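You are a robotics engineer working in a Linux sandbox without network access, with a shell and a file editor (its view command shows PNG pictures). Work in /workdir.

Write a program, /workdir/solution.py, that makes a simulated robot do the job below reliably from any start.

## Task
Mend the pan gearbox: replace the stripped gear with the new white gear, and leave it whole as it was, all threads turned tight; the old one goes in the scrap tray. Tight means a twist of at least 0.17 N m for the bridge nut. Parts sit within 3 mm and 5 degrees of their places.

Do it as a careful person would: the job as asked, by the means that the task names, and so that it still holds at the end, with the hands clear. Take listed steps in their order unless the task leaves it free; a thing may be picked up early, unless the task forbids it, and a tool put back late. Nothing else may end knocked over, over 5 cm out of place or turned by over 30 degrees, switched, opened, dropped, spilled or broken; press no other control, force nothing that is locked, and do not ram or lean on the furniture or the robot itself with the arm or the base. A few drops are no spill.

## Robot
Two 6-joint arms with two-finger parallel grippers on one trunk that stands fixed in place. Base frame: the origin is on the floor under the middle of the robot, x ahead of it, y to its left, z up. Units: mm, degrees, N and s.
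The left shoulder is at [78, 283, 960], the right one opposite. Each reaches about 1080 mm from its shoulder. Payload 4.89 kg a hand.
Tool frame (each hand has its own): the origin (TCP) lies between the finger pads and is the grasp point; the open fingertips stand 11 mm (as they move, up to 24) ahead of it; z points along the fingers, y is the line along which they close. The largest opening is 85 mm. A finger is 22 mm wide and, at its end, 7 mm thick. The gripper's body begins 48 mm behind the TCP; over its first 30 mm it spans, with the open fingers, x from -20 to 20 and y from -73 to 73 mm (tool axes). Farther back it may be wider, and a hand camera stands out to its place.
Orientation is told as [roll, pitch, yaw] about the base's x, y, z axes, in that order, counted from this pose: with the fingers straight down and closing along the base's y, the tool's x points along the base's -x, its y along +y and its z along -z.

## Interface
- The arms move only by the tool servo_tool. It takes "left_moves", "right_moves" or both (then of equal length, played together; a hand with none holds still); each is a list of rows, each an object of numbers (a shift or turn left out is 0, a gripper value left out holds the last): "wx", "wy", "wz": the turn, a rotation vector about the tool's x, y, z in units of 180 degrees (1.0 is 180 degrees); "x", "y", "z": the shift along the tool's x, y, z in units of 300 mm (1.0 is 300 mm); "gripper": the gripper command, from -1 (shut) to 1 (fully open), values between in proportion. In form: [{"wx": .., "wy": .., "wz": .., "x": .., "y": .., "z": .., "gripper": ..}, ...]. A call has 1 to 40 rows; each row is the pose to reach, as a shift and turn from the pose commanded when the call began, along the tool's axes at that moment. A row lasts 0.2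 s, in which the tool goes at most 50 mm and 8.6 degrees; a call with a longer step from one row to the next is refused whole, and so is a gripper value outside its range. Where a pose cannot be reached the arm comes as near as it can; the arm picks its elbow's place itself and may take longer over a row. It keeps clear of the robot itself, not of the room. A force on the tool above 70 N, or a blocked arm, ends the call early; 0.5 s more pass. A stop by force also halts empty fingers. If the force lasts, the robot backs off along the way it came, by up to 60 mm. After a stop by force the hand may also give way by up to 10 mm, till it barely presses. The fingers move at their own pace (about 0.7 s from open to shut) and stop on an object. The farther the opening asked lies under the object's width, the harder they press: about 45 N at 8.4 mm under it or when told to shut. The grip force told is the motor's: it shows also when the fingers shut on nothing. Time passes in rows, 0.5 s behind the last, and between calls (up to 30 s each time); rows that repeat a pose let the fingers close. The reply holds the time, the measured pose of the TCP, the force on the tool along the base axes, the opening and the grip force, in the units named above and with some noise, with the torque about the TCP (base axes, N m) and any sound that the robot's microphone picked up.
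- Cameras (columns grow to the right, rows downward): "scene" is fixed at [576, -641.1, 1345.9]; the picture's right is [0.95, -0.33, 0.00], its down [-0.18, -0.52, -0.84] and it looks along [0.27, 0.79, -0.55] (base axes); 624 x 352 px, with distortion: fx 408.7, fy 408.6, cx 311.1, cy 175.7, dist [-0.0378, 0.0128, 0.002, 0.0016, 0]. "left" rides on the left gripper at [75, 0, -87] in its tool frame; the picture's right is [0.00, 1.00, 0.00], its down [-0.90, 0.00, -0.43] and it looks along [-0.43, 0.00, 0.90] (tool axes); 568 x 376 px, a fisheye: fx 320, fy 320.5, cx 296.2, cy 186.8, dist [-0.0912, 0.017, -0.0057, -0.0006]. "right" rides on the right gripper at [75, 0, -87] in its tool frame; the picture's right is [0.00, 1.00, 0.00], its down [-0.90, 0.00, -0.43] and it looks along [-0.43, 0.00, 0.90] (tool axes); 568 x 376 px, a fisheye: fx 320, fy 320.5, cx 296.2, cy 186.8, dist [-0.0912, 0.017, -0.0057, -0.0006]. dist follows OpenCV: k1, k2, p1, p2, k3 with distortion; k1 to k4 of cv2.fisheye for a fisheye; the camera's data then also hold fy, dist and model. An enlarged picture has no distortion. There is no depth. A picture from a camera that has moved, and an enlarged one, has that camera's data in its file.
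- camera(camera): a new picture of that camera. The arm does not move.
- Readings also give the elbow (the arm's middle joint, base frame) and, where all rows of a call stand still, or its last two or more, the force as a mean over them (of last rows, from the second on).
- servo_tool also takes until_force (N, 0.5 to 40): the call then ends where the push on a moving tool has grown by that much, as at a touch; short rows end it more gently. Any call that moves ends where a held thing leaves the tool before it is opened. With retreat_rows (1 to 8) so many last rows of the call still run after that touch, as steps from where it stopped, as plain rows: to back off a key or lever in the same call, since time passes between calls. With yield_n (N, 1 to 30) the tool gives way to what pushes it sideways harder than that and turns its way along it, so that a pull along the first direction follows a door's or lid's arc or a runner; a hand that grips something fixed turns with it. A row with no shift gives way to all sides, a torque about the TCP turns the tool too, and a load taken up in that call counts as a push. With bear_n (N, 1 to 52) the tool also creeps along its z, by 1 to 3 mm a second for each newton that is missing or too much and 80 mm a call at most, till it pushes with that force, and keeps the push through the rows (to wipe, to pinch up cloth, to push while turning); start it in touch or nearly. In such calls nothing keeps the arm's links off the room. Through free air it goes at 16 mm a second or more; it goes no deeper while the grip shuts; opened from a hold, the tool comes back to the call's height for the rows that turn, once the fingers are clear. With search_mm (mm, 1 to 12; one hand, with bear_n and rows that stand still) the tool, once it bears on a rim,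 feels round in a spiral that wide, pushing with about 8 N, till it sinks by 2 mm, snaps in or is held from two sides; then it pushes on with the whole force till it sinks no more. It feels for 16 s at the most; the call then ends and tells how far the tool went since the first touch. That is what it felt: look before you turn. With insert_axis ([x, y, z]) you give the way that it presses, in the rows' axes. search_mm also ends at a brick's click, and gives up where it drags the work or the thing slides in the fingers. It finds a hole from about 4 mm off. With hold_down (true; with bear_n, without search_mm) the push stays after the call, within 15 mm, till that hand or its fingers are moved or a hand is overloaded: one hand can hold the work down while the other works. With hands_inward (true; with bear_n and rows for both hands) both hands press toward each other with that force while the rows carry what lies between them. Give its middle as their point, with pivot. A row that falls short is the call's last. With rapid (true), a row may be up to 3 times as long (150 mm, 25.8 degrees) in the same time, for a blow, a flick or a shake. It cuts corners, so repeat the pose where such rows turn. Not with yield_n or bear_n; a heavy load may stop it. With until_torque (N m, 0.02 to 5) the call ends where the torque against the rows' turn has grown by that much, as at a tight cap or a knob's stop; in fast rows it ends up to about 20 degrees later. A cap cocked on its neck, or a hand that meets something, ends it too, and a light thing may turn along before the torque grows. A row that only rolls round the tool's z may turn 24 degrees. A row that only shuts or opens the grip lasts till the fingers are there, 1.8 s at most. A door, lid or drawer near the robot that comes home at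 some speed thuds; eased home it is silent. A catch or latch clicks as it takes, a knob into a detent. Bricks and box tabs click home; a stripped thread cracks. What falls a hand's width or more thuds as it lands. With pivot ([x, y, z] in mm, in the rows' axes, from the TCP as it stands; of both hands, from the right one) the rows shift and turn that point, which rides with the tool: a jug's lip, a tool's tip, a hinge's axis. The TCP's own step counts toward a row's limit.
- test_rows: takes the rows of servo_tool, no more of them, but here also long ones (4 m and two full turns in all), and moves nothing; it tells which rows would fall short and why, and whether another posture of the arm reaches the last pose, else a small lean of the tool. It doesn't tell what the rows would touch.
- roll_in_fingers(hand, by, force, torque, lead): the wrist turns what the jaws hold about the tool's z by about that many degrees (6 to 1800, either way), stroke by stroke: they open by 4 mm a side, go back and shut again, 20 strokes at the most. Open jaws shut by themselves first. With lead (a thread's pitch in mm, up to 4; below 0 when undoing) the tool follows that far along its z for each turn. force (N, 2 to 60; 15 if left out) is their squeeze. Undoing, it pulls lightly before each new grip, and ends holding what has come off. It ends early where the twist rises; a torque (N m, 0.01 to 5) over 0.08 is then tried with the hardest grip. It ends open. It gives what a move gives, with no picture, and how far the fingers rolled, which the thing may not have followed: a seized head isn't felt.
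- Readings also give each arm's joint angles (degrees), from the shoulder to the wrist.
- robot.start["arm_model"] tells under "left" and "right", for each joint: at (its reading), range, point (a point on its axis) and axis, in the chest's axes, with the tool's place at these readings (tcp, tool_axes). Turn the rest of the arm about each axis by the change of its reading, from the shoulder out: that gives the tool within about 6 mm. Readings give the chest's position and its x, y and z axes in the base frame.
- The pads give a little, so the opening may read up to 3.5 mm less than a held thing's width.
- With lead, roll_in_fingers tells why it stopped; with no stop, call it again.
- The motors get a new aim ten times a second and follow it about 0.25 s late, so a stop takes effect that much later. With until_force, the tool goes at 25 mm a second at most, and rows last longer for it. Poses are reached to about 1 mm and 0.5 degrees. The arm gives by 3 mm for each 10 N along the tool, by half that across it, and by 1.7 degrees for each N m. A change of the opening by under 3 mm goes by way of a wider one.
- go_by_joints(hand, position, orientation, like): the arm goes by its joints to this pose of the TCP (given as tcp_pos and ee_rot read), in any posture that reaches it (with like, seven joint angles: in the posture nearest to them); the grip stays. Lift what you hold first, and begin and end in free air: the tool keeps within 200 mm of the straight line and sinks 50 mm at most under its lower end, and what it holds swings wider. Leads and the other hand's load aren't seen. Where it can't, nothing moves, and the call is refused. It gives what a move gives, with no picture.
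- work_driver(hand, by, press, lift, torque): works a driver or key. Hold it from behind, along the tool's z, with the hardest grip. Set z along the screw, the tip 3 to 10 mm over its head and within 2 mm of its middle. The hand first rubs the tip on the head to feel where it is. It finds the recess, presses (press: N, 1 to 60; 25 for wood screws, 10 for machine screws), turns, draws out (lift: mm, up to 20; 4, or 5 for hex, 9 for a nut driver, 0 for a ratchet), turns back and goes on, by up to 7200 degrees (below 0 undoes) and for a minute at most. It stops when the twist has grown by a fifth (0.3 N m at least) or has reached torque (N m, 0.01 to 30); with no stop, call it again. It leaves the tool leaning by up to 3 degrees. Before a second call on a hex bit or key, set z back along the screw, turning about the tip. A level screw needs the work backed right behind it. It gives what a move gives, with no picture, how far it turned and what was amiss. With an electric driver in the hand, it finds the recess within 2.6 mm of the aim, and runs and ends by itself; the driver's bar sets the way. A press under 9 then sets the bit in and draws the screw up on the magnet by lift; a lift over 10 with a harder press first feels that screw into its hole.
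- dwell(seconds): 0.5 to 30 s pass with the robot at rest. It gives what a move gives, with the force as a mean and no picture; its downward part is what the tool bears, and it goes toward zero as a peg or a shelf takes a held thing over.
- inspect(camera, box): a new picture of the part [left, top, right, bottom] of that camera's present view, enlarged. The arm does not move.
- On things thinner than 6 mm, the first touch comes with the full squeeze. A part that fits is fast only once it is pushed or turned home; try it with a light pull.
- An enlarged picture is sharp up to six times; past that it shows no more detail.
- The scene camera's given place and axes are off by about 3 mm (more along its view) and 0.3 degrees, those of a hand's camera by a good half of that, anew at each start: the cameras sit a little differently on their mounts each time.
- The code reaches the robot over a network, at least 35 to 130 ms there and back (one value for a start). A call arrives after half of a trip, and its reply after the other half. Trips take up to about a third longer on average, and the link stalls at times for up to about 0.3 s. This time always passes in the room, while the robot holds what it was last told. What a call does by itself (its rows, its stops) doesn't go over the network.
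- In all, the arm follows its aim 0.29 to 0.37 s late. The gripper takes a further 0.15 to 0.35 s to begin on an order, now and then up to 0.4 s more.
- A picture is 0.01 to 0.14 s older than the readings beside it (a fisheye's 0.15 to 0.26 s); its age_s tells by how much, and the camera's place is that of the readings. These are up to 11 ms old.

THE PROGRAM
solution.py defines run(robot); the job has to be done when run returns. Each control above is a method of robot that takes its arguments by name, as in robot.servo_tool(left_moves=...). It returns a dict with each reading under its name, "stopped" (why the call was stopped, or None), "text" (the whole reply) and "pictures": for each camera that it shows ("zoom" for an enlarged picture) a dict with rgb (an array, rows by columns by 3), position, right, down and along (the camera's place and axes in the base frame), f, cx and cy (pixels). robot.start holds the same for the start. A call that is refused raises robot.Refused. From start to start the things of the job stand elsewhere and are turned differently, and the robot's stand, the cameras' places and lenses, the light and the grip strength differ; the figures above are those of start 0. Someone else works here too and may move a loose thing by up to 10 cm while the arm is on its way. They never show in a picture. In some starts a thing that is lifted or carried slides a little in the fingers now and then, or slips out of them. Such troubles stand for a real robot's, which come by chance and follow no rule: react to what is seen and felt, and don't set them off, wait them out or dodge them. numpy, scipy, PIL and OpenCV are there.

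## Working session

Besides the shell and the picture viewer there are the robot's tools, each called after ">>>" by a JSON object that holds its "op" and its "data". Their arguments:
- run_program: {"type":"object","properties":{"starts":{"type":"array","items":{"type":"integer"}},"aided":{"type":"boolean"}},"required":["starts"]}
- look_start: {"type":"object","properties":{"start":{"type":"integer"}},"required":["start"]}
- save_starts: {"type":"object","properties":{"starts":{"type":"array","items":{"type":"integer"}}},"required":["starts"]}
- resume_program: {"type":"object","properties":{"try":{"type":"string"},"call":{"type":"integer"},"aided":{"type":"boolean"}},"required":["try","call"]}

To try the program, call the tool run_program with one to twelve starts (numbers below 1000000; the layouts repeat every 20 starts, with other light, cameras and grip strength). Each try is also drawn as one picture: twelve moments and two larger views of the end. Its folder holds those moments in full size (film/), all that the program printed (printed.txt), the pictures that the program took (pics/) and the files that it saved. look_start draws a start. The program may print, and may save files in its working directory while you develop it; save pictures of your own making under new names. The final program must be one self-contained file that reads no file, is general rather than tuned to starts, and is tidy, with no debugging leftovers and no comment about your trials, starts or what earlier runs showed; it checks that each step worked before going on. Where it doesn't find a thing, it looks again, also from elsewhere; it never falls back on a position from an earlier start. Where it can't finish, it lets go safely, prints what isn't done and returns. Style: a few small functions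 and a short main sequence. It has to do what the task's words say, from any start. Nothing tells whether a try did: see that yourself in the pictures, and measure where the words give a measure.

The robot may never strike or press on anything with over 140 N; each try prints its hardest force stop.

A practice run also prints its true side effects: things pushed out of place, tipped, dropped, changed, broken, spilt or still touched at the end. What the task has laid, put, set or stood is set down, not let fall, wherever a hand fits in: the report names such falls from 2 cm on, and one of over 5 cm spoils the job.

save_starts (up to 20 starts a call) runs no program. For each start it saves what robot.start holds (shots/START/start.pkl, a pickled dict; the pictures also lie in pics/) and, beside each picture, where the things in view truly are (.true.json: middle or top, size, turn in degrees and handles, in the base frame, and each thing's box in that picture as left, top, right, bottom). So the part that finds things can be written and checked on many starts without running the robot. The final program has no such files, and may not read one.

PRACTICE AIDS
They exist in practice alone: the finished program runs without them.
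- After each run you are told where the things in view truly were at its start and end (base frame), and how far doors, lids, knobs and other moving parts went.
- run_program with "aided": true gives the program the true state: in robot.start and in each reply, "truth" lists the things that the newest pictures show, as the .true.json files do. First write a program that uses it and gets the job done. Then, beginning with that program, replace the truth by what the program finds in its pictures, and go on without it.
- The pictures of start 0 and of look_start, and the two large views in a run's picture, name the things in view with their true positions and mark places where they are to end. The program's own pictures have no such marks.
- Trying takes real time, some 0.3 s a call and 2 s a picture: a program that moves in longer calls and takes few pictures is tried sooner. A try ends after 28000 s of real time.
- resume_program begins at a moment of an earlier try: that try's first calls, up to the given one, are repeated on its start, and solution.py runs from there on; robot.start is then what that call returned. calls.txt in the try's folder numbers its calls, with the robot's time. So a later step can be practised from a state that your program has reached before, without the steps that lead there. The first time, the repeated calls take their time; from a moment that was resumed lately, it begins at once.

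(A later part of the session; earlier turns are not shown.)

```bash
cd /workdir/dev; sed -n 760,1100p main.py; cat ed.py; cat mk; cat res; cat wrap.py
```

```text
        if cost < np.inf and (abs(put[1]) <= lean or norm((spots[0] - part.pose)[:3]) < 40):
            return end, arm, pick, put
    holds = (0, -45, 45, -82, 82) if part.name == "bridge" and not part.seated else [0]
    period = 360 if part.name == "bridge" else 15
    for spot in spots:
        choices = []
        for held_at, turn in product(holds, range(0, period, 180)):
            part.held_at = held_at
            cost, *way = plan(bench, part, upright(spot, BOARD, spot[5] + turn), period)
            choices.append((cost + abs(held_at) / 5, held_at, *way))
        cost, part.held_at, arm, pick, put = min(choices, key=lambda choice: choice[0])
        if cost < np.inf:
            return upright(spot, BOARD, part.pose[5] + put[2] - pick[2]), arm, pick, put
    return None


# ---------------------------------------------------------------- the nuts

def swing(arm):
    """The lowest and the highest yaw to which the hand can turn about the upright through its pinch point."""
    yaws = np.arange(-170.0, 171, 5)
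    runs = ndimage.label(arm.reaches(arm.pinch + 8 * UP, np.c_[0 * yaws, 0 * yaws + arm.aim[4], yaws], 3))[0]
    return yaws[runs == runs[runs > 0][abs(yaws[runs > 0] - arm.aim[5]).argmin()]][[0, -1]]


def spin(arm, yaw, lead=1, **options):
    """Turn about the upright through the pinch point, climbing by the lead for each turn."""
    point, lean, start = arm.aim[:3] + tool_axes(arm.aim[3:]) @ arm.offset, arm.aim[4], arm.aim[5]
    yaws = np.linspace(start, yaw, int(abs(yaw - start) / (8.3 if lean else 23.5)) + 2)[1:]
    return arm.play([(arm.at(point + UP * lead * (y - start) / 360, (0, lean, y)), None) for y in yaws[:40]], **options)


def regrip(arm, nut, yaw):
    """Let go of a nut, turn the hand and take hold again, centred on the nut."""
    arm.open(nut.grip[0] + 10)
    spin(arm, yaw, 0)
    arm.settle(arm.at(pinch_point(nut, nut.pose), arm.aim[3:]), 1.1)
    arm.shut()


def on_thread(arm):
    """Try the nut in hand with a light pull."""
    start = arm.aim
    caught = arm.feel(raised(start, 5), 1)
    if caught:
        arm.move(start)
    return caught


def unscrew(arm, nut):
    low, high = swing(arm)
    start = nut.pose[2]
    while nut.pose[2] < nut.seat[1] + THREAD - 0.7 or on_thread(arm):
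        if nut.pose[2] > start + THREAD + 3:
            raise Mishap("it does not come off")
        regrip(arm, nut, low)
        spin(arm, high)
        nut.pose = raised(nut.pose, (high - low) / 360)


def is_tight(arm):
    """Turn on by single degrees and read the twist that the nut bears."""
    twists = []
    for _ in range(6):
        spin(arm, arm.aim[5] - 1.2)
        twists.append(arm.read("torque")[2])
    return np.mean(twists[2:]) > TIGHT


def screw_on(arm, nut, goal):
    low, high = swing(arm)
    for _ in range(3):
        spin(arm, high, 0)
        goal = arm.at(pinch_point(nut, nut.pose), arm.aim[3:])
        meet(arm, nut, goal)
        arm.move(raised(arm.aim, -1.2))
        spin(arm, low)
        if on_thread(arm):
            break
    else:
        raise Mishap("the thread does not take")
    left = THREAD - (high - low) / 360
    while left > -3:
        nut.pose = upright(nut.pose, nut.seat[1] + max(left, 0), nut.pose[5])
        regrip(arm, nut, high)
        stiff = not spin(arm, low + 8, until_torque=0.2)
        left -= (high - arm.aim[5]) / 360
        if (stiff or left < 0) and is_tight(arm):
            if left > 1.5:
                raise Mishap("it jams on its thread")
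            nut.pose[2] = nut.seat[1]
            return
    raise Mishap("it does not come tight")


# ---------------------------------------------------------------- handling a part

def reach_down(arm, goal, clear):
    """Line the empty hand up over a pose and lower it there, or to just above what it meets."""
    arm.move(raised(goal, clear), rest=1)
    arm.settle(raised(goal, clear), 1)
    if arm.pressing:
        raise Mishap("something is in the way")
    touched = arm.feel(goal, 4, 5)
    if not touched:
        arm.settle(goal)
    if touched or arm.pressing:
        arm.move(raised(arm.aim, 1.5 + 1.5 * arm.pressing))


def pick_up(bench, part, angles):
    arm, width = bench.arm, hold_of(part)[0]
    arm.offset = pinch_offset(width)
    point = pinch_point(part, part.pose)
    clear = min(45 if part.tilted else 30, TRAVEL - point[2])
    arm.travel(over(point), angles, width + 14)
    arm.move(arm.at(point + clear * UP, angles), rest=3)
    if not bench.confirm(part, 0.5) and bench.mishaps < 2:  # after that, two searches outweigh this one view
        raise Mishap("it is not where it was")
    if part.seated:
        bench.learn_frame(part)
    reach_down(arm, arm.at(pinch_point(part, part.pose), angles), clear - 8)
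    part.seated = False
    arm.shut()
    if not part.tilted and abs(arm.read("opening") - width) > 4:
        arm.open(width + 14)
        raise Mishap("the fingers closed on something else")
    arm.offset = (pinch_point(part, part.pose) - arm.pose[:3]) @ tool_axes(arm.pose[3:]) * [1, 0, 1]
    if part.name == "bridge nut" and not part.tilted and norm((part.pose - bench.seat(part))[:2]) < 4:
        unscrew(arm, part)
    start, free = arm.aim, part.seat[2] + 3 - part.pose[2] if part.pose[2] > DECK - 10 else 10
    if arm.feel(raised(start, max(free, 3)), 5, 20) or arm.pressing:
        arm.move(start)
        arm.open(width + 14)
        raise Mishap("it is caught")
    arm.rise()


def set_down(arm, goal, clear):
    """Lower what the hand holds until it touches."""
    arm.move(raised(goal, clear))
    if not arm.feel(raised(goal, -14)):
        raise Mishap("there is nothing to set it on")


def meet(arm, part, goal):
    """Line the part in hand up just over its pin and lower it until it touches."""
    above = raised(goal, part.seat[2] - part.seat[1] + 2.5)
    if arm.feel(above, 3):
        above[2] = arm.pose[2] + 3
        arm.move(above)
    arm.settle(above)
    arm.feel(raised(goal, -4))


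def push_on(arm, part, goal):
    """Slide the part in hand down its pin; the hub has to snap on."""
    arm.heard, snaps = "", part.name == "turntable hub"
    meet(arm, part, goal)
    for force in (10, 16):
        if "snap" in arm.heard or not snaps and arm.pose[2] - goal[2] < 1.2:
            return
        down = -UP @ tool_axes(arm.aim[3:])
        arm.play([(arm.aim, None)] * 3, bear_n=force, search_mm=3, insert_axis=down.tolist())
    if "snap" not in arm.heard and (snaps or arm.pose[2] - goal[2] > part.seat[2] - part.seat[1] - 4):
        raise Mishap("it does not go on")


def shove(bench, bridge):
    """Push the bridge lengthwise with shut fingers, so that one end stands out where it can be gripped."""
    choices = []
    for arm, way in product(bench.arms, heading(bridge.pose[5] + np.array([0, 180]))):
        start, end, free_end = (bridge.pose[:3] + along * way + (PINCH + 1) * UP for along in (-120, -50, 140))
        (angles, cost), (_, more) = (stances(bench, arm, bridge, point, bridge.pose[5], 0) for point in (start, end))
        room = min(thing.gap(free_end) for thing in bench.others(bridge))
        stretch = min(other.lean_needed(free_end) for other in bench.arms)
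        cost += more + stretch - min(room, 35)
        choices.append((cost.min(), arm, start, end, angles[cost.argmin()]))
    cost, arm, start, end, angles = min(choices, key=lambda choice: choice[0])
    if cost < np.inf:
        bench.use(arm)
        arm.offset = pinch_offset(0)
        arm.travel(over(start), angles, 0)
        reach_down(arm, arm.at(start, angles), 40)
        arm.feel(arm.aim + np.r_[end - start, 0, 0, 0], 4, 10)
        bench.look_again(bridge, bridge.pose + 0.8 * np.r_[end - start, 0, 0, 0])
    return cost < np.inf


def carry(bench, part, target):
    """Take a part one step toward its target and see that it lies there."""
    way = route(bench, part, target)
    if not way:
        if part.name == "bridge" and shove(bench, part):
            return
        raise Stuck(f"the {part.name} is out of reach")
    pose, arm, pick, put = way
    bench.use(arm)
    pick_up(bench, part, pick)
    point, tilted = pinch_point(part, pose), part.tilted
    opening = hold_of(part)[0] + (25 if tilted else 12)
    if part.name == "bridge" and arm.read("opening") < 15:
        put = put + (25, 0, 0)  # held on edge, it has to lean to lie down flat
    arm.travel(over(point), put, rest=2)
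    if pose[2] > BOARD and not bench.stayed(target):
        raise Mishap(f"the {target.name} has been moved")
    if norm(arm.pinch - over(point)) > 8:
        arm.travel(over(point), put)
    part.pose = pose
    if pose[2] < DECK:
        set_down(arm, arm.at(point, put), 40 if tilted else 18)
    elif part.name == "bridge nut":
        screw_on(arm, part, arm.at(point, put))
    else:
        push_on(arm, part, arm.at(point, put))
    arm.open(opening)
    arm.move(raised(arm.aim, 25), rest=2)
    if tilted or not bench.confirm(part, 0.65):
        bench.look_again(part, pose)
    part.seated = bench.sits(part)


def put_away(bench, part):
    """Set the part down on the board if the hand still holds it."""
    arm = bench.arm
    if arm.holding:
        part.pose = upright(arm.pinch, BOARD, 0)
        part.pose = bench.free_spots(part, part.pose)[0]
        angles = np.r_[arm.aim[3:5], part.pose[5]] if abs(arm.aim[4]) < 5 else arm.aim[3:]
        arm.rise()
        arm.travel(over(part.pose), angles)
        set_down(arm, arm.at(pinch_point(part, part.pose), angles), 40)
        arm.open(part.body[0] + 12)


def recover(bench, part):
    """After a mishap: empty the hand and find the part again."""
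    put_away(bench, part)
    near = bench.arm.pinch
    lost_on_the_way = bench.mishaps and norm((pinch_point(part, part.pose) - near)[:2]) > 30
    bench.search(part, near, [] if lost_on_the_way else [(part.pose, 1)])
    part.seated = bench.sits(part) and (part.seated or part.name not in ("bridge nut", "turntable hub"))


def arrived(bench, part, target):
    if target is bench.tray:
        return target.gap(part.pose[:3]) < 0 and part.pose[2] < TRAY_FLOOR + 3
    return part.seated if target else part.pose[2] < DECK - 15 and bench.tray.gap(part.pose[:3]) > 0


def bring(bench, part, target):
    """Bring a part to its seat in the gearbox, into the tray or, with no target, off the gearbox onto the table."""
    lost, reason = arrived(bench, part, target), "no way there was found"
    for _ in range(30):
        try:
            if lost:
                recover(bench, part)
            else:
                carry(bench, part, target)
                bench.mishaps = 0
        except Mishap as mishap:
            lost, reason = True, mishap
            bench.mishaps += 1
        else:
            if arrived(bench, part, target):
                bench.mishaps = 0
                return
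            lost = False
    raise Stuck(f"the {part.name} does not get there: {reason}")


def withdraw(bench, part):
    """Let go of the part, if it is still held, and take the hands clear."""
    with suppress(Mishap, bench.arm.robot.Refused):
        put_away(bench, part)
    with suppress(Mishap, bench.arm.robot.Refused):
        bench.arm.park()


def run(robot):
    bench = Bench(robot)
    white, stripped, *rest = bench.parts
    steps = ([(f"take off the {part.name}", part, None) for part in reversed(rest)]
             + [("scrap the stripped gear", stripped, bench.tray)]
             + [(f"fit the {part.name}", part, bench.frame) for part in (white, *rest)]
             + [("see that the stripped gear is in the tray", stripped, bench.tray)])
    part = None
    try:
        bench.survey()
        while steps:
            _, part, target = steps[0]
            bring(bench, part, target)
            del steps[0]
    except (Stuck, Mishap, robot.Refused) as reason:
        print(f"Stopped: {reason}. Not done: {', '.join(step[0] for step in steps)}.")
    withdraw(bench, part)
s=open('/workdir/dev/main.py').read()
def rep(a,b):
    global s
    assert s.count(a)==1,(s.count(a),a)
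    s=s.replace(a,b)
def between(a,b,new):
    global s
    assert s.count(a)==1,(s.count(a),a)
    i=s.index(a); j=s.index(b,i) if b else len(s)
    s=s[:i]+new+s[j:]
def done(): open('/workdir/dev/main.py','w').write(s)
#!/bin/bash
cd /workdir; cat dev/main.py dev/wrap.py > solution.py
[ -n "$1" ] && { echo "NDROPS = $1" >> solution.py; cat dev/drop.py >> solution.py; }
(cd /tmp; python -c "import runpy; runpy.run_path('/workdir/solution.py')")
#!/bin/bash
# res RUNDIR CALL NSTEPS : build a solution that resumes a try, with the part of the current step lost
cd /workdir; dev/mk; cat >> solution.py <<P
def _run(robot):
    D = _pickle.load(open("/workdir/runs/$1/dev.pkl", "rb")); S = D["states"][max(k for k in D["states"] if k <= $2)]
    now = robot.start; robot.start = _pickle.load(open("/workdir/shots/${1##*start}/start.pkl", "rb")); b = Bench(robot)
    for t, (p, s) in zip((b.frame, b.tray, *b.parts), S["things"]): t.pose, t.seated = p, s
    for a, v in zip(b.arms, S["arms"]):
        a.lens["position"] = v["lens"]; a.reply = now; a.aim = a.pose; a.parked = a.pose[0] < 480
        if not a.parked: b.arm = a
    b.room = np.float64(D["room"]); b.middle = np.percentile(TABLE[b.room > 4], (1, 99), 0).mean(0)
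    white, stripped, *rest = b.parts
    steps = ([(p, None) for p in reversed(rest)] + [(stripped, b.tray)] + [(p, b.frame) for p in (white, *rest)])[S["step"]:][:$3]
    _S["step0"] = S["step"]
    b.search(steps[0][0], np.array([$4, 749.0]))
    for p, t in steps: bring(b, p, t)
P


# ================= development wrapper (not part of the final program)
import sys as _sys, time as _time, pickle as _pickle, json as _json, traceback as _tb
np.set_printoptions(suppress=True, precision=1, linewidth=250)
_LOG = open("log.txt", "w", buffering=1)
_S = dict(n=0, truth=[], bench=None, states={}, pics=[], t=0)
def _log(*a): print(*a, file=_LOG)
def _who():
    f, out = _sys._getframe(2), []
    while f:
        n = f.f_code.co_name
        if n not in ("play", "glide", "inner", "call", "move") and not n.startswith("_"): out.append(n)
        f = f.f_back
    return "<".join(out[:2])
class _Proxy:
    def __init__(s, r): s.r, s.start, s.Refused = r, r.start, r.Refused
    def __getattr__(s, name):
        def call(**k):
            rep = getattr(s.r, name)(**k); _S["n"] += 1; _S["t"] = rep.get("time", _S["t"])
            if name == "servo_tool":
                side = "left" if "left_moves" in k else "right"
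                g = lambda x: np.array(rep[f"{side}_{x}"])
                extra = [l[:170] for l in rep["text"].split("\n") if not l.startswith(("left_", "right_", "chest", "time"))]
                _log(f"   {_S['n']} {rep['time']} {side[0]} {_who()} r{len(k[side + '_moves'])}", np.r_[g("tcp_pos"), g("ee_rot")], "F", g("wrist_force"), "Tz", g("torque")[2], "o", g("opening"), g("finger_force"), *extra)
            else:
                _S["truth"] = rep.get("truth") or []
            return rep
        return call
_NAMES = {"bridge": "gearbox bridge", "gearbox": "gearbox frame"}
_HALF = {"turntable hub": 8, "bridge nut": 7, "spacer collar": 7.3, "output gear": 14.4, "bridge": 2.5, "gearbox": 51, "scrap tray": 10}
def _err(thing, pose):
    c = pose[:3] + thing_axes(pose)[:, 2] * _HALF.get(thing.name, 9)
    T = [t for t in _S["truth"] if t["name"] == _NAMES.get(thing.name, thing.name)]
    if not T: return "no truth"
    t = min(T, key=lambda t: norm(c - t["centre"]))
    return f"err {c - t['centre']} yaw {wrap(pose[5] - t['yaw'], thing.period):.1f} truetilt {t['tilt']}"
def _wrap(owner, name, after=None, before=None):
    f = owner[name] if isinstance(owner, dict) else getattr(owner, name)
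    def inner(*a, **k):
        if before: before(*a, **k)
        t = _time.process_time()
        try: r = f(*a, **k)
        except (Mishap, Stuck) as e:
            if name in ("carry", "recover", "survey"):
                _log("!! MISHAP", name, repr(e)); print(_S["n"], name, a[1].name if len(a) > 1 else "", "-", e)
            raise
        if after: after(r, _time.process_time() - t, *a, **k)
        return r
    owner.__setitem__(name, inner) if isinstance(owner, dict) else setattr(owner, name, inner)
def _state(bench, part, target):
    _S["states"][_S["n"]] = dict(things=[(t.pose, t.seated) for t in (bench.frame, bench.tray, *bench.parts)], arm=bench.arm.side,
        arms=[{k: (v["position"] if k == "lens" else v) for k, v in vars(a).items() if k not in ("robot", "reply")} for a in bench.arms], step=len(_S["states"]) + _S.get("step0", 0))
    _S["states"] = _pickle.loads(_pickle.dumps(_S["states"]))
    _log("== STEP", len(_S["states"]) - 1 + _S.get("step0", 0), "call", _S["n"], part.name, target and target.name)
    _S["bench"] = bench
def _pic(r, t, arm, *a, **k):
    _S["pics"].append(dict(n=_S["n"], side=arm.side, tool=arm.pose, truth=_S["truth"], who=_who(), **{k: v for k, v in r.items() if k != "rgb"}))
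_G = globals()
_wrap(_G, "refit", lambda r, t, thing, pics, pose, *a: _log(f"  refit {_S['n']} {_who()} {thing.name} score {r[1]:.2f}", r[0], "moved", (r[0] - pose)[:2], _err(thing, r[0])))
_wrap(_G, "best_lie", lambda r, t, thing, *a, **k: _log(f"  lie {_S['n']} {_who()} {thing.name} score {r[1]:.2f}", r[0], _err(thing, r[0]), f"{t:.1f}s"))
_wrap(Bench, "examine", lambda r, t, b, thing, *a, **k: _log(f"  examine {_S['n']} {thing.name} score {r[1]:.2f}", r[0], _err(thing, r[0]), f"{t:.1f}s"))
_wrap(Bench, "stayed", lambda r, t, b, thing: _log(f"  stayed {_S['n']} {thing.name}", r, f"score {_S['score']:.2f}", _err(thing, thing.pose)))
_wrap(_G, "fit", lambda r, t, *a, **k: _S.update(score=r[1]))
_wrap(Arm, "calibrate", lambda r, t, arm, p: _log("  calibrate", arm.side, arm.lens["position"], _S["score"]))
_wrap(Arm, "look", _pic)
_wrap(_G, "route", lambda r, t, b, part, *a: _log("= route", part.name, part.pose, "->", *(r and (r[0], r[1].side, r[2], r[3]) or [None])))
_wrap(_G, "shove", before=lambda *a: print(_S["n"], "shove", end=" "))
_wrap(_G, "bring", before=_state)
for _n in ("carry", "recover"): _wrap(_G, _n)
_wrap(Bench, "survey")
#EXTRA
_run = run
def run(robot):
    try: _run(_Proxy(robot))
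    except Exception: _tb.print_exc(-3, file=_sys.stdout)
    print("calls", _S["n"], "time", _S["t"])
    _pickle.dump(dict(states=_S["states"], pics=_S["pics"], room=_S["bench"] and np.float16(_S["bench"].room)), open("dev.pkl", "wb"))
```

```bash
cd /workdir; grep -n -E "STEP|MISHAP|examine|route|DROP|drop" runs/026_start75/log.txt | cut -c1-220 | head -60
```

```text
9:  lie 11 find_lie<examine turntable hub score 1.03 [843.6 -89.1 845.7   0.    0.  104.3] err [-0.4 -0.1  0.7] yaw -0.7 truetilt 0 2.0s
10:  lie 11 find_lie<examine turntable hub score 1.02 [843.6 -89.  845.8   0.3  -0.  -30.6] err [-0.4 -0.   0.8] yaw -0.6 truetilt 0 1.8s
11:  lie 11 find_lie<examine turntable hub score 0.36 [ 851.1  -98.5  848.2  -48.9  -39.  -104.8] err [ 2.6 -3.9 -1.1] yaw 15.2 truetilt 0 1.9s
12:  lie 11 find_lie<examine turntable hub score 0.86 [ 843.6  -89.1  869.2 -175.5   40.9  139.2] err [-0.4 -0.1  8.2] yaw -10.8 truetilt 0 1.7s
13:  lie 11 find_lie<examine turntable hub score 0.86 [ 843.5  -89.1  869.3  156.7   88.3 -405.5] err [-0.5 -0.1  8.3] yaw -15.5 truetilt 0 2.0s
14:  refit 11 find_lie<examine turntable hub score 0.89 [844.  -89.1 845.    0.    0.  104.5] moved [0.4 0. ] err [ 0.  -0.1  0. ] yaw -0.5 truetilt 0
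15:  refit 11 find_lie<examine turntable hub score 1.03 [843.6 -89.1 845.7   0.    0.  104.3] moved [0. 0.] err [-0.4 -0.1  0.7] yaw -0.7 truetilt 0
16:  examine 11 turntable hub score 1.03 [843.6 -89.1 845.7   0.    0.  104.3] err [-0.4 -0.1  0.7] yaw -0.7 truetilt 0 11.0s
20:  refit 15 examine<search scrap tray score 1.12 [ 834.2  148.9  749.     0.     0.  -122.8] moved [-2.9  1.3] err [-1.8 -0.1  0. ] yaw 0.2 truetilt 0
21:  examine 15 scrap tray score 1.12 [ 834.2  148.9  749.     0.     0.  -122.8] err [-1.8 -0.1  0. ] yaw 0.2 truetilt 0 0.6s
26:  lie 20 find_lie<examine white gear score 1.56 [ 920.3 -279.6  748.5    0.     0.    14.1] err [ 1.3 -0.6 -0.5] yaw 0.1 truetilt 0 1.9s
27:  lie 20 find_lie<examine white gear score 1.56 [ 920.3 -279.6  748.5   -0.3    0.2 -165.8] err [ 1.3 -0.6 -0.5] yaw 0.2 truetilt 0 2.3s
28:  lie 20 find_lie<examine white gear score 0.43 [ 924.6 -278.   749.5  -32.   104.6  -97.9] err [ 13.7   3.5 -11.5] yaw 8.1 truetilt 0 2.5s
29:  lie 20 find_lie<examine white gear score 1.11 [ 920.3 -279.6  756.6 -160.9  -81.5  -80.4] err [  1.3  -0.7 -10.4] yaw 25.6 truetilt 0 2.5s
30:  lie 20 find_lie<examine white gear score 1.12 [ 920.2 -279.6  756.8  148.  -101.2  457.2] err [  1.1  -0.7 -10.2] yaw 23.2 truetilt 0 2.6s
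31:  refit 20 find_lie<examine white gear score 1.54 [ 920.  -279.6  749.     0.     0.  -165.9] moved [-0.3  0.1] err [ 1.  -0.6  0. ] yaw 0.1 truetilt 0
32:  examine 20 white gear score 1.54 [ 920.  -279.6  749.     0.     0.  -165.9] err [ 1.  -0.6  0. ] yaw 0.1 truetilt 0 13.2s
33:== STEP 0 call 20 turntable hub None
34:= route turntable hub [ 843.5  -91.2  845.     0.     0.  -120.5] -> [ 748.  -26.  749.    0.    0. -120.] right [ 0.   0.  -0.5] [0. 0. 0.]
46:!! DROP
49:!! MISHAP carry Mishap('it is not in the fingers')
54:  lie 39 find_lie<examine turntable hub score 1.35 [747.8 -28.5 749.1   0.    0.   -0.2] err [ 0.8 -0.5  0.1] yaw -0.2 truetilt 0 1.7s
55:  lie 39 find_lie<examine turntable hub score 1.33 [747.4 -28.9 749.2  -1.1   0.9  44.6] err [ 0.5 -0.7  0.2] yaw -0.4 truetilt 0 1.5s
56:  lie 39 find_lie<examine turntable hub score 0.55 [755.7 -27.3 752.    6.5 -42.8 132.7] err [ 3.3 -0.1  0.8] yaw -2.3 truetilt 0 1.8s
57:  lie 39 find_lie<examine turntable hub score 1.05 [747.8 -28.5 772.4 -31.5 177.2  20.5] err [ 0.8 -0.5  7.4] yaw 20.5 truetilt 0 1.6s
58:  lie 39 find_lie<examine turntable hub score 1.05 [ 747.8  -28.5  772.6   91.8 -154.8  241.6] err [ 0.8 -0.5  7.6] yaw 16.6 truetilt 0 2.1s
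59:  refit 39 find_lie<examine turntable hub score 1.35 [747.8 -28.5 749.    0.    0.   -0.3] moved [0. 0.] err [ 0.8 -0.5  0. ] yaw -0.3 truetilt 0
60:  examine 39 turntable hub score 1.35 [747.8 -28.5 749.    0.    0.   -0.3] err [ 0.8 -0.5  0. ] yaw -0.3 truetilt 0 9.4s
61:== STEP 1 call 39 bridge nut None
62:= route bridge nut [ 816.4 -136.8  844.     0.     0.  -120.5] -> [ 916. -194.  749.    0.    0. -120.] right [ 0.   0.  -0.5] [0. 0. 0.]
108:== STEP 2 call 84 bridge nut None
109:= route bridge nut [ 903.    10.2  844.     0.     0.  -120.6] -> [ 790.   58.  749.    0.    0. -120.] right [  0.  -15.   -0.6] [  0. -15.   0.]
215:!! DROP
218:!! MISHAP carry Mishap('it is not in the fingers')
234:  lie 201 find_lie<examine bridge nut score 0.10 [897.8  -7.5 788.6   0.    0.  189.4] err [-19.2 185.5  39.6] yaw -6.6 truetilt 0 2.3s
235:  lie 201 find_lie<examine bridge nut score 0.20 [889.9   0.1 799.2  24.2  29.2 104.7] err [-23.8 190.3  48.7] yaw -1.3 truetilt 0 2.6s
236:  lie 201 find_lie<examine bridge nut score 0.15 [ 885.3    1.5  803.6   45.    59.8 -114.3] err [-26.3 190.4  49.4] yaw 4.7 truetilt 0 2.2s
237:  lie 201 find_lie<examine bridge nut score 0.20 [ 895.8   -7.9  816.4 -103.6  -95.6   18.2] err [-24.2 188.3  55. ] yaw 2.2 truetilt 0 2.0s
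238:  lie 201 find_lie<examine bridge nut score 0.20 [ 889.1    0.3  800.1   23.8   28.7 -304.8] err [-24.7 190.6  49.6] yaw -5.8 truetilt 0 1.9s
239:  examine 201 bridge nut score 0.20 [ 889.1    0.3  800.1   23.8   28.7 -304.8] err [-24.7 190.6  49.6] yaw -5.8 truetilt 0 11.1s
243:  lie 205 find_lie<examine bridge nut score 0.14 [895.1  -3.9 800.2   0.    0.  -54.8] err [-21.9 189.1  51.2] yaw 4.2 truetilt 0 2.3s
244:  lie 205 find_lie<examine bridge nut score 0.20 [891.4  -0.3 801.4  16.3  15.3 155.8] err [-23.8 190.8  51.9] yaw 4.8 truetilt 0 1.9s
245:  lie 205 find_lie<examine bridge nut score 0.21 [889.2   2.  811.4  87.5  74.1 120.6] err [-23.7 190.1  52.5] yaw -0.4 truetilt 0 1.9s
246:  lie 205 find_lie<examine bridge nut score 0.14 [900.4  -6.4 809.2 141.8  89.4 -60.9] err [-15.8 185.3  46.4] yaw -1.9 truetilt 0 2.4s
247:  lie 205 find_lie<examine bridge nut score 0.17 [902.9 -12.9 800.7 -65.3 -31.8 -57. ] err [-17.  186.2  46.8] yaw 2.0 truetilt 0 1.7s
248:  examine 205 bridge nut score 0.21 [889.2   2.  811.4  87.5  74.1 120.6] err [-23.7 190.1  52.5] yaw -0.4 truetilt 0 10.3s
252:  lie 209 find_lie<examine bridge nut score 0.11 [897.2  -7.4 790.6   0.    0.  -79.9] err [-19.8 185.6  41.6] yaw -5.9 truetilt 0 1.9s
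253:  lie 209 find_lie<examine bridge nut score 0.20 [896.8  -3.3 789.7  24.   26.8  74.4] err [-17.1 187.   39.3] yaw -1.6 truetilt 0 1.6s
254:  lie 209 find_lie<examine bridge nut score 0.15 [ 888.5   -5.9  809.9  -74.7   72.9 -168.9] err [-23.7 192.   52.2] yaw -4.9 truetilt 0 2.2s
255:  lie 209 find_lie<examine bridge nut score 0.14 [ 900.4   -6.6  807.1 -153.5  124.7    7. ] err [-17.9 184.8  44.4] yaw 6.0 truetilt 0 2.3s
256:  lie 209 find_lie<examine bridge nut score 0.20 [ 905.1  -10.8  805.5  -95.8 -106.9   22.1] err [-15.  185.   43.9] yaw 6.1 truetilt 0 1.5s
257:  examine 209 bridge nut score 0.20 [896.8  -3.3 789.7  24.   26.8  74.4] err [-17.1 187.   39.3] yaw -1.6 truetilt 0 9.7s
263:  lie 215 find_lie<examine bridge nut score 0.29 [ 904.6 -202.   779.3    0.     0.   -76.3] err [-12.4  -9.   30.3] yaw -2.3 truetilt 0 2.5s
264:  lie 215 find_lie<examine bridge nut score 0.47 [ 904.7 -202.3  772.3   -9.8    9.9  -95.3] err [-11.1  -8.1  23.1] yaw -6.3 truetilt 0 2.6s
265:  lie 215 find_lie<examine bridge nut score 0.43 [ 903.3 -184.6  777.5   67.    97.5 -128.1] err [-8.6  4.9 18.2] yaw 5.9 truetilt 0 2.3s
266:  lie 215 find_lie<examine bridge nut score 0.42 [ 902.9 -203.1  778.2  -63.5   99.9 -100.7] err [-8.9 -6.8 18.8] yaw 3.3 truetilt 0 2.3s
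267:  lie 215 find_lie<examine bridge nut score 0.33 [ 902.9 -203.   793.3 -100.4  128.1   -2.8] err [-12.4  -8.7  30.7] yaw -3.8 truetilt 0 1.7s
268:  refit 215 find_lie<examine bridge nut score 0.02 [ 901.8 -198.4  753.     0.     0.  -102.8] moved [-2.9  3.8] err [-15.2  -5.4   4. ] yaw 1.2 truetilt 0
269:  refit 215 find_lie<examine bridge nut score 0.17 [ 904.6 -202.   772.3    0.     0.  -107.9] moved [-0.   0.2] err [-12.4  -9.   23.3] yaw -3.9 truetilt 0
270:  examine 215 bridge nut score 0.47 [ 904.7 -202.3  772.3   -9.8    9.9  -95.3] err [-11.1  -8.1  23.1] yaw -6.3 truetilt 0 13.0s
```

```bash
cd /workdir; grep -n -E "STEP|MISHAP|examine|route|DROP|drop" runs/026_start89/log.txt | cut -c1-220 | head -60; cat dev/drop.py
```

```text
9:  lie 11 find_lie<examine turntable hub score 1.18 [862.4  -9.4 845.    0.    0.  -87.2] err [ 0.4  0.6 -0. ] yaw -0.2 truetilt 0 1.8s
10:  lie 11 find_lie<examine turntable hub score 1.15 [862.4  -9.6 845.   -0.7  -0.    2.3] err [0.4 0.5 0. ] yaw -0.7 truetilt 0 1.8s
11:  lie 11 find_lie<examine turntable hub score 0.42 [872.7  -6.1 848.   15.7 -52.1  83. ] err [ 4.4  2.  -0.3] yaw -10.0 truetilt 0 2.1s
12:  lie 11 find_lie<examine turntable hub score 0.94 [862.5  -9.3 868.5 165.  -69.5 176.7] err [0.4 0.6 7.5] yaw -6.3 truetilt 0 1.6s
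13:  lie 11 find_lie<examine turntable hub score 0.92 [862.3  -9.3 868.7 175.4 -36.7 423.9] err [0.3 0.6 7.7] yaw 15.9 truetilt 0 1.3s
14:  refit 11 find_lie<examine turntable hub score 1.18 [862.4  -9.4 845.    0.    0.  -87.3] moved [-0.  0.] err [0.4 0.6 0. ] yaw -0.3 truetilt 0
15:  examine 11 turntable hub score 1.18 [862.4  -9.4 845.    0.    0.  -87.3] err [0.4 0.6 0. ] yaw -0.3 truetilt 0 9.4s
19:  refit 15 examine<search scrap tray score 1.19 [877.1 302.2 749.    0.    0.   88. ] moved [0.5 1.8] err [-0.9  1.2  0. ] yaw -0.0 truetilt 0
20:  examine 15 scrap tray score 1.19 [877.1 302.2 749.    0.    0.   88. ] err [-0.9  1.2  0. ] yaw -0.0 truetilt 0 0.5s
25:  lie 20 find_lie<examine white gear score -0.10 [ 659.3 -274.5  749.4    0.     0.   118.7] err [-262.7 -137.5    0.4] yaw -17.3 truetilt 0 2.5s
26:  lie 20 find_lie<examine white gear score -0.02 [ 660.5 -278.8  753.2    6.8  -33.2  -78.2] err [-266.5 -142.8    2.7] yaw 25.8 truetilt 0 2.3s
27:  lie 20 find_lie<examine white gear score 0.15 [ 661.2 -266.5  743.6   -4.4  -85.4  -95.1] err [-269.7 -129.   -13.7] yaw 8.9 truetilt 0 2.2s
28:  lie 20 find_lie<examine white gear score -0.00 [ 668.3 -278.6  759.2  125.2   95.7  112.7] err [-251.6 -144.3   -7.1] yaw -23.3 truetilt 0 2.0s
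29:  lie 20 find_lie<examine white gear score 0.24 [ 644.8 -260.9  742.     5.7   80.8  -93.5] err [-268.3 -124.5  -14.6] yaw 10.5 truetilt 0 2.3s
30:  examine 20 white gear score 0.24 [ 644.8 -260.9  742.     5.7   80.8  -93.5] err [-268.3 -124.5  -14.6] yaw 10.5 truetilt 0 11.3s
35:  lie 25 find_lie<examine white gear score -0.03 [851.4 269.7 783.5   0.    0.   89.2] err [-70.6 406.7  34.5] yaw 13.2 truetilt 0 2.4s
36:  lie 25 find_lie<examine white gear score 0.01 [ 872.1  269.6  776.1   15.9  -29.  -104.1] err [-54.2 404.2  25.6] yaw -0.1 truetilt 0 2.5s
37:  lie 25 find_lie<examine white gear score 0.12 [859.2 259.7 774.2  85.  -19.7 141. ] err [-64.9 388.   16.6] yaw 5.0 truetilt 0 1.6s
38:  lie 25 find_lie<examine white gear score -0.01 [868.4 268.  780.4 -62.8 142.6 101.1] err [-50.2 406.5  14.2] yaw 25.1 truetilt 0 2.1s
39:  lie 25 find_lie<examine white gear score 0.20 [ 862.4  244.4  774.3  -91.3   18.5 -172.3] err [-57.8 390.2  15.8] yaw -8.3 truetilt 0 2.2s
40:  examine 25 white gear score 0.20 [ 862.4  244.4  774.3  -91.3   18.5 -172.3] err [-57.8 390.2  15.8] yaw -8.3 truetilt 0 10.9s
44:  lie 29 find_lie<examine white gear score 0.03 [933.  377.4 771.4   0.    0.  -30.9] err [ 11.  514.4  22.4] yaw 13.1 truetilt 0 2.5s
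45:  lie 29 find_lie<examine white gear score 0.18 [927.5 378.  771.  -56.7  -1.2  61.6] err [  5.3 522.5  17.9] yaw -14.4 truetilt 0 2.3s
46:  lie 29 find_lie<examine white gear score 0.16 [ 926.3  392.5  776.6  105.7   -4.8 -136.2] err [  3.9 520.8  16.2] yaw 27.8 truetilt 0 3.1s
47:  lie 29 find_lie<examine white gear score 0.08 [931.4 384.8 767.9 124.8 -11.2  -7.2] err [  8.7 514.5   4.7] yaw -23.2 truetilt 0 2.9s
48:  lie 29 find_lie<examine white gear score 0.14 [ 922.5  385.9  771.5  123.3    3.1 -407.4] err [  0.7 515.3   8.5] yaw -3.4 truetilt 0 3.3s
49:  examine 29 white gear score 0.18 [927.5 378.  771.  -56.7  -1.2  61.6] err [  5.3 522.5  17.9] yaw -14.4 truetilt 0 14.2s
53:  lie 33 find_lie<examine white gear score -0.04 [854.3 262.4 766.1   0.    0.  118.6] err [-67.7 399.4  17.1] yaw -17.4 truetilt 0 3.0s
54:  lie 33 find_lie<examine white gear score 0.01 [857.8 267.9 785.2  10.1 -19.6  36. ] err [-67.2 403.4  35.6] yaw 20.0 truetilt 0 3.0s
55:  lie 33 find_lie<examine white gear score 0.14 [841.  276.2 761.    8.1  85.2  24.9] err [-72.  412.4   3.7] yaw 8.9 truetilt 0 2.6s
56:  lie 33 find_lie<examine white gear score 0.01 [844.5 269.1 781.2 -86.3 124.6  17. ] err [-74.  408.6  15.3] yaw 1.0 truetilt 0 2.7s
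57:  lie 33 find_lie<examine white gear score 0.27 [ 848.6  276.5  760.2   -2.7 -101.3  148.1] err [-82.2 413.8   0.5] yaw 12.1 truetilt 0 3.0s
58:  examine 33 white gear score 0.27 [ 848.6  276.5  760.2   -2.7 -101.3  148.1] err [-82.2 413.8   0.5] yaw 12.1 truetilt 0 14.4s
63:  lie 39 find_lie<examine white gear score 0.08 [841.4  97.4 799.3   0.    0.   76.3] err [-80.6 234.4  50.3] yaw 0.3 truetilt 0 2.5s
64:  lie 39 find_lie<examine white gear score 0.10 [ 820.1   97.3  815.1  -10.9  -11.3 -164.6] err [-103.7  236.    65.8] yaw -0.6 truetilt 0 2.0s
65:  lie 39 find_lie<examine white gear score 0.10 [ 823.1   89.   802.5   16.8   83.8 -154.4] err [-90.1 224.2  45.2] yaw 9.6 truetilt 0 2.4s
66:  lie 39 find_lie<examine white gear score 0.10 [825.3  92.1 805.3 -97.9 105.9  96.2] err [-92.8 232.7  40. ] yaw 20.2 truetilt 0 2.0s
67:  lie 39 find_lie<examine white gear score 0.15 [818.8 102.3 825.7  82.3 143.6 -90.9] err [-101.3  238.2   59. ] yaw 13.1 truetilt 0 2.1s
68:  examine 39 white gear score 0.15 [818.8 102.3 825.7  82.3 143.6 -90.9] err [-101.3  238.2   59. ] yaw 13.1 truetilt 0 11.0s
72:  lie 43 find_lie<examine white gear score 0.10 [785.3  27.8 762.    0.    0.  -31.2] err [-136.7  164.8   13. ] yaw 12.8 truetilt 0 3.6s
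73:  lie 43 find_lie<examine white gear score 0.06 [ 783.7   35.7  764.4   -4.5  -25.6 -142.1] err [-142.2  173.4   14.5] yaw 21.9 truetilt 0 3.5s
74:  lie 43 find_lie<examine white gear score 0.04 [773.   21.6 755.6 -84.8  -0.1 110.5] err [-149.   167.6   -1.6] yaw -25.5 truetilt 0 3.4s
75:  lie 43 find_lie<examine white gear score 0.02 [776.9  16.2 774.8  55.9 140.4 156.7] err [-141.   151.6    8.9] yaw 20.7 truetilt 0 3.5s
76:  lie 43 find_lie<examine white gear score 0.17 [ 790.8   25.3  771.    28.9 -158.2  199.9] err [-134.1  161.8    4.5] yaw 3.9 truetilt 0 2.4s
77:  examine 43 white gear score 0.17 [ 790.8   25.3  771.    28.9 -158.2  199.9] err [-134.1  161.8    4.5] yaw 3.9 truetilt 0 16.5s
81:  lie 47 find_lie<examine white gear score 0.04 [ 817.8   43.3  784.9    0.     0.  -118.7] err [-104.2  180.3   35.9] yaw -14.7 truetilt 0 2.7s
82:  lie 47 find_lie<examine white gear score 0.18 [813.   43.7 763.4  -5.4  58.2  99. ] err [-101.3  181.4   10.1] yaw 23.0 truetilt 0 2.9s
83:  lie 47 find_lie<examine white gear score 0.26 [799.7  36.8 768.7  -3.5  83.1  42.5] err [-113.4  174.2   11.8] yaw 26.5 truetilt 0 2.7s
84:  lie 47 find_lie<examine white gear score 0.21 [ 818.7   46.   778.3   11.8 -138.1 -122. ] err [-109.2  182.5   13.5] yaw -18.0 truetilt 0 2.0s
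85:  lie 47 find_lie<examine white gear score 0.29 [ 809.6   37.3  769.5    2.3 -102.   149. ] err [-121.2  174.1    9.7] yaw 13.0 truetilt 0 2.5s
86:  examine 47 white gear score 0.29 [ 809.6   37.3  769.5    2.3 -102.   149. ] err [-121.2  174.1    9.7] yaw 13.0 truetilt 0 13.0s
90:  lie 51 find_lie<examine white gear score 0.10 [783.   33.2 764.8   0.    0.  -36.4] err [-139.   170.2   15.8] yaw 7.6 truetilt 0 3.3s
91:  lie 51 find_lie<examine white gear score 0.04 [784.2  28.9 763.7  20.5 -22.6 152.8] err [-141.2  162.8   13.4] yaw 16.8 truetilt 0 2.7s
92:  lie 51 find_lie<examine white gear score 0.04 [ 765.4   36.5  767.5   95.3    6.8 -134. ] err [-156.   164.5    8.6] yaw -30.0 truetilt 0 3.8s
93:  lie 51 find_lie<examine white gear score 0.05 [783.3  25.  766.5  42.3 145.4 178.6] err [-134.6  160.8    0.6] yaw -17.4 truetilt 0 2.7s
94:  lie 51 find_lie<examine white gear score 0.23 [ 789.5   35.6  777.5  -27.8 -149.   197. ] err [-136.8  173.4   11.6] yaw 1.0 truetilt 0 2.9s
95:  examine 51 white gear score 0.23 [ 789.5   35.6  777.5  -27.8 -149.   197. ] err [-136.8  173.4   11.6] yaw 1.0 truetilt 0 15.6s
100:  lie 57 find_lie<examine white gear score 0.03 [ 680.5   95.5  752.4    0.     0.  -114.9] err [-241.5  232.5    3.4] yaw -10.9 truetilt 0 3.0s
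101:  lie 57 find_lie<examine white gear score 0.06 [684.1  94.7 749.5  -5.3 -14.7 -54.8] err [-240.2  232.5    0.2] yaw -10.8 truetilt 0 3.0s
102:  lie 57 find_lie<examine white gear score 0.15 [684.1 109.  750.3  95.8   3.6   3.1] err [-237.6  237.1   -8.6] yaw -12.9 truetilt 0 2.8s
_call0 = _Proxy.__getattr__
def _dropping(s, name):
    call = _call0(s, name)
    if "rng" not in _S:
        _S["rng"] = np.random.default_rng(int(abs(sum(s.start["left_tcp_pos"]) * 10 + s.start["pictures"]["left"]["rgb"].sum())))
        _S["drops"] = set(_S["rng"].choice(16, NDROPS, replace=False).tolist())
    def inner(**k):
        b, step = _S["bench"], len(_S["states"]) - 1
        if name == "servo_tool" and b and b.arm.holding and step in _S["drops"]:
            w = _who()
            if w.startswith("travel") or w.startswith("rise") and _S["rng"].random() < 0.35:
                _S["drops"].remove(step); key = b.arm.side + "_moves"; rows = k[key]
                for r in rows[_S["rng"].integers(len(rows)):]: r["gripper"] = float(b.arm.read("opening") + 8) / 42.5 - 1
                _log("!! DROP"); print("DROP", end=" "); call(**k)
                return call(**{key: [dict(gripper=-1)]})
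        return call(**k)
    return inner
_Proxy.__getattr__ = _dropping
```

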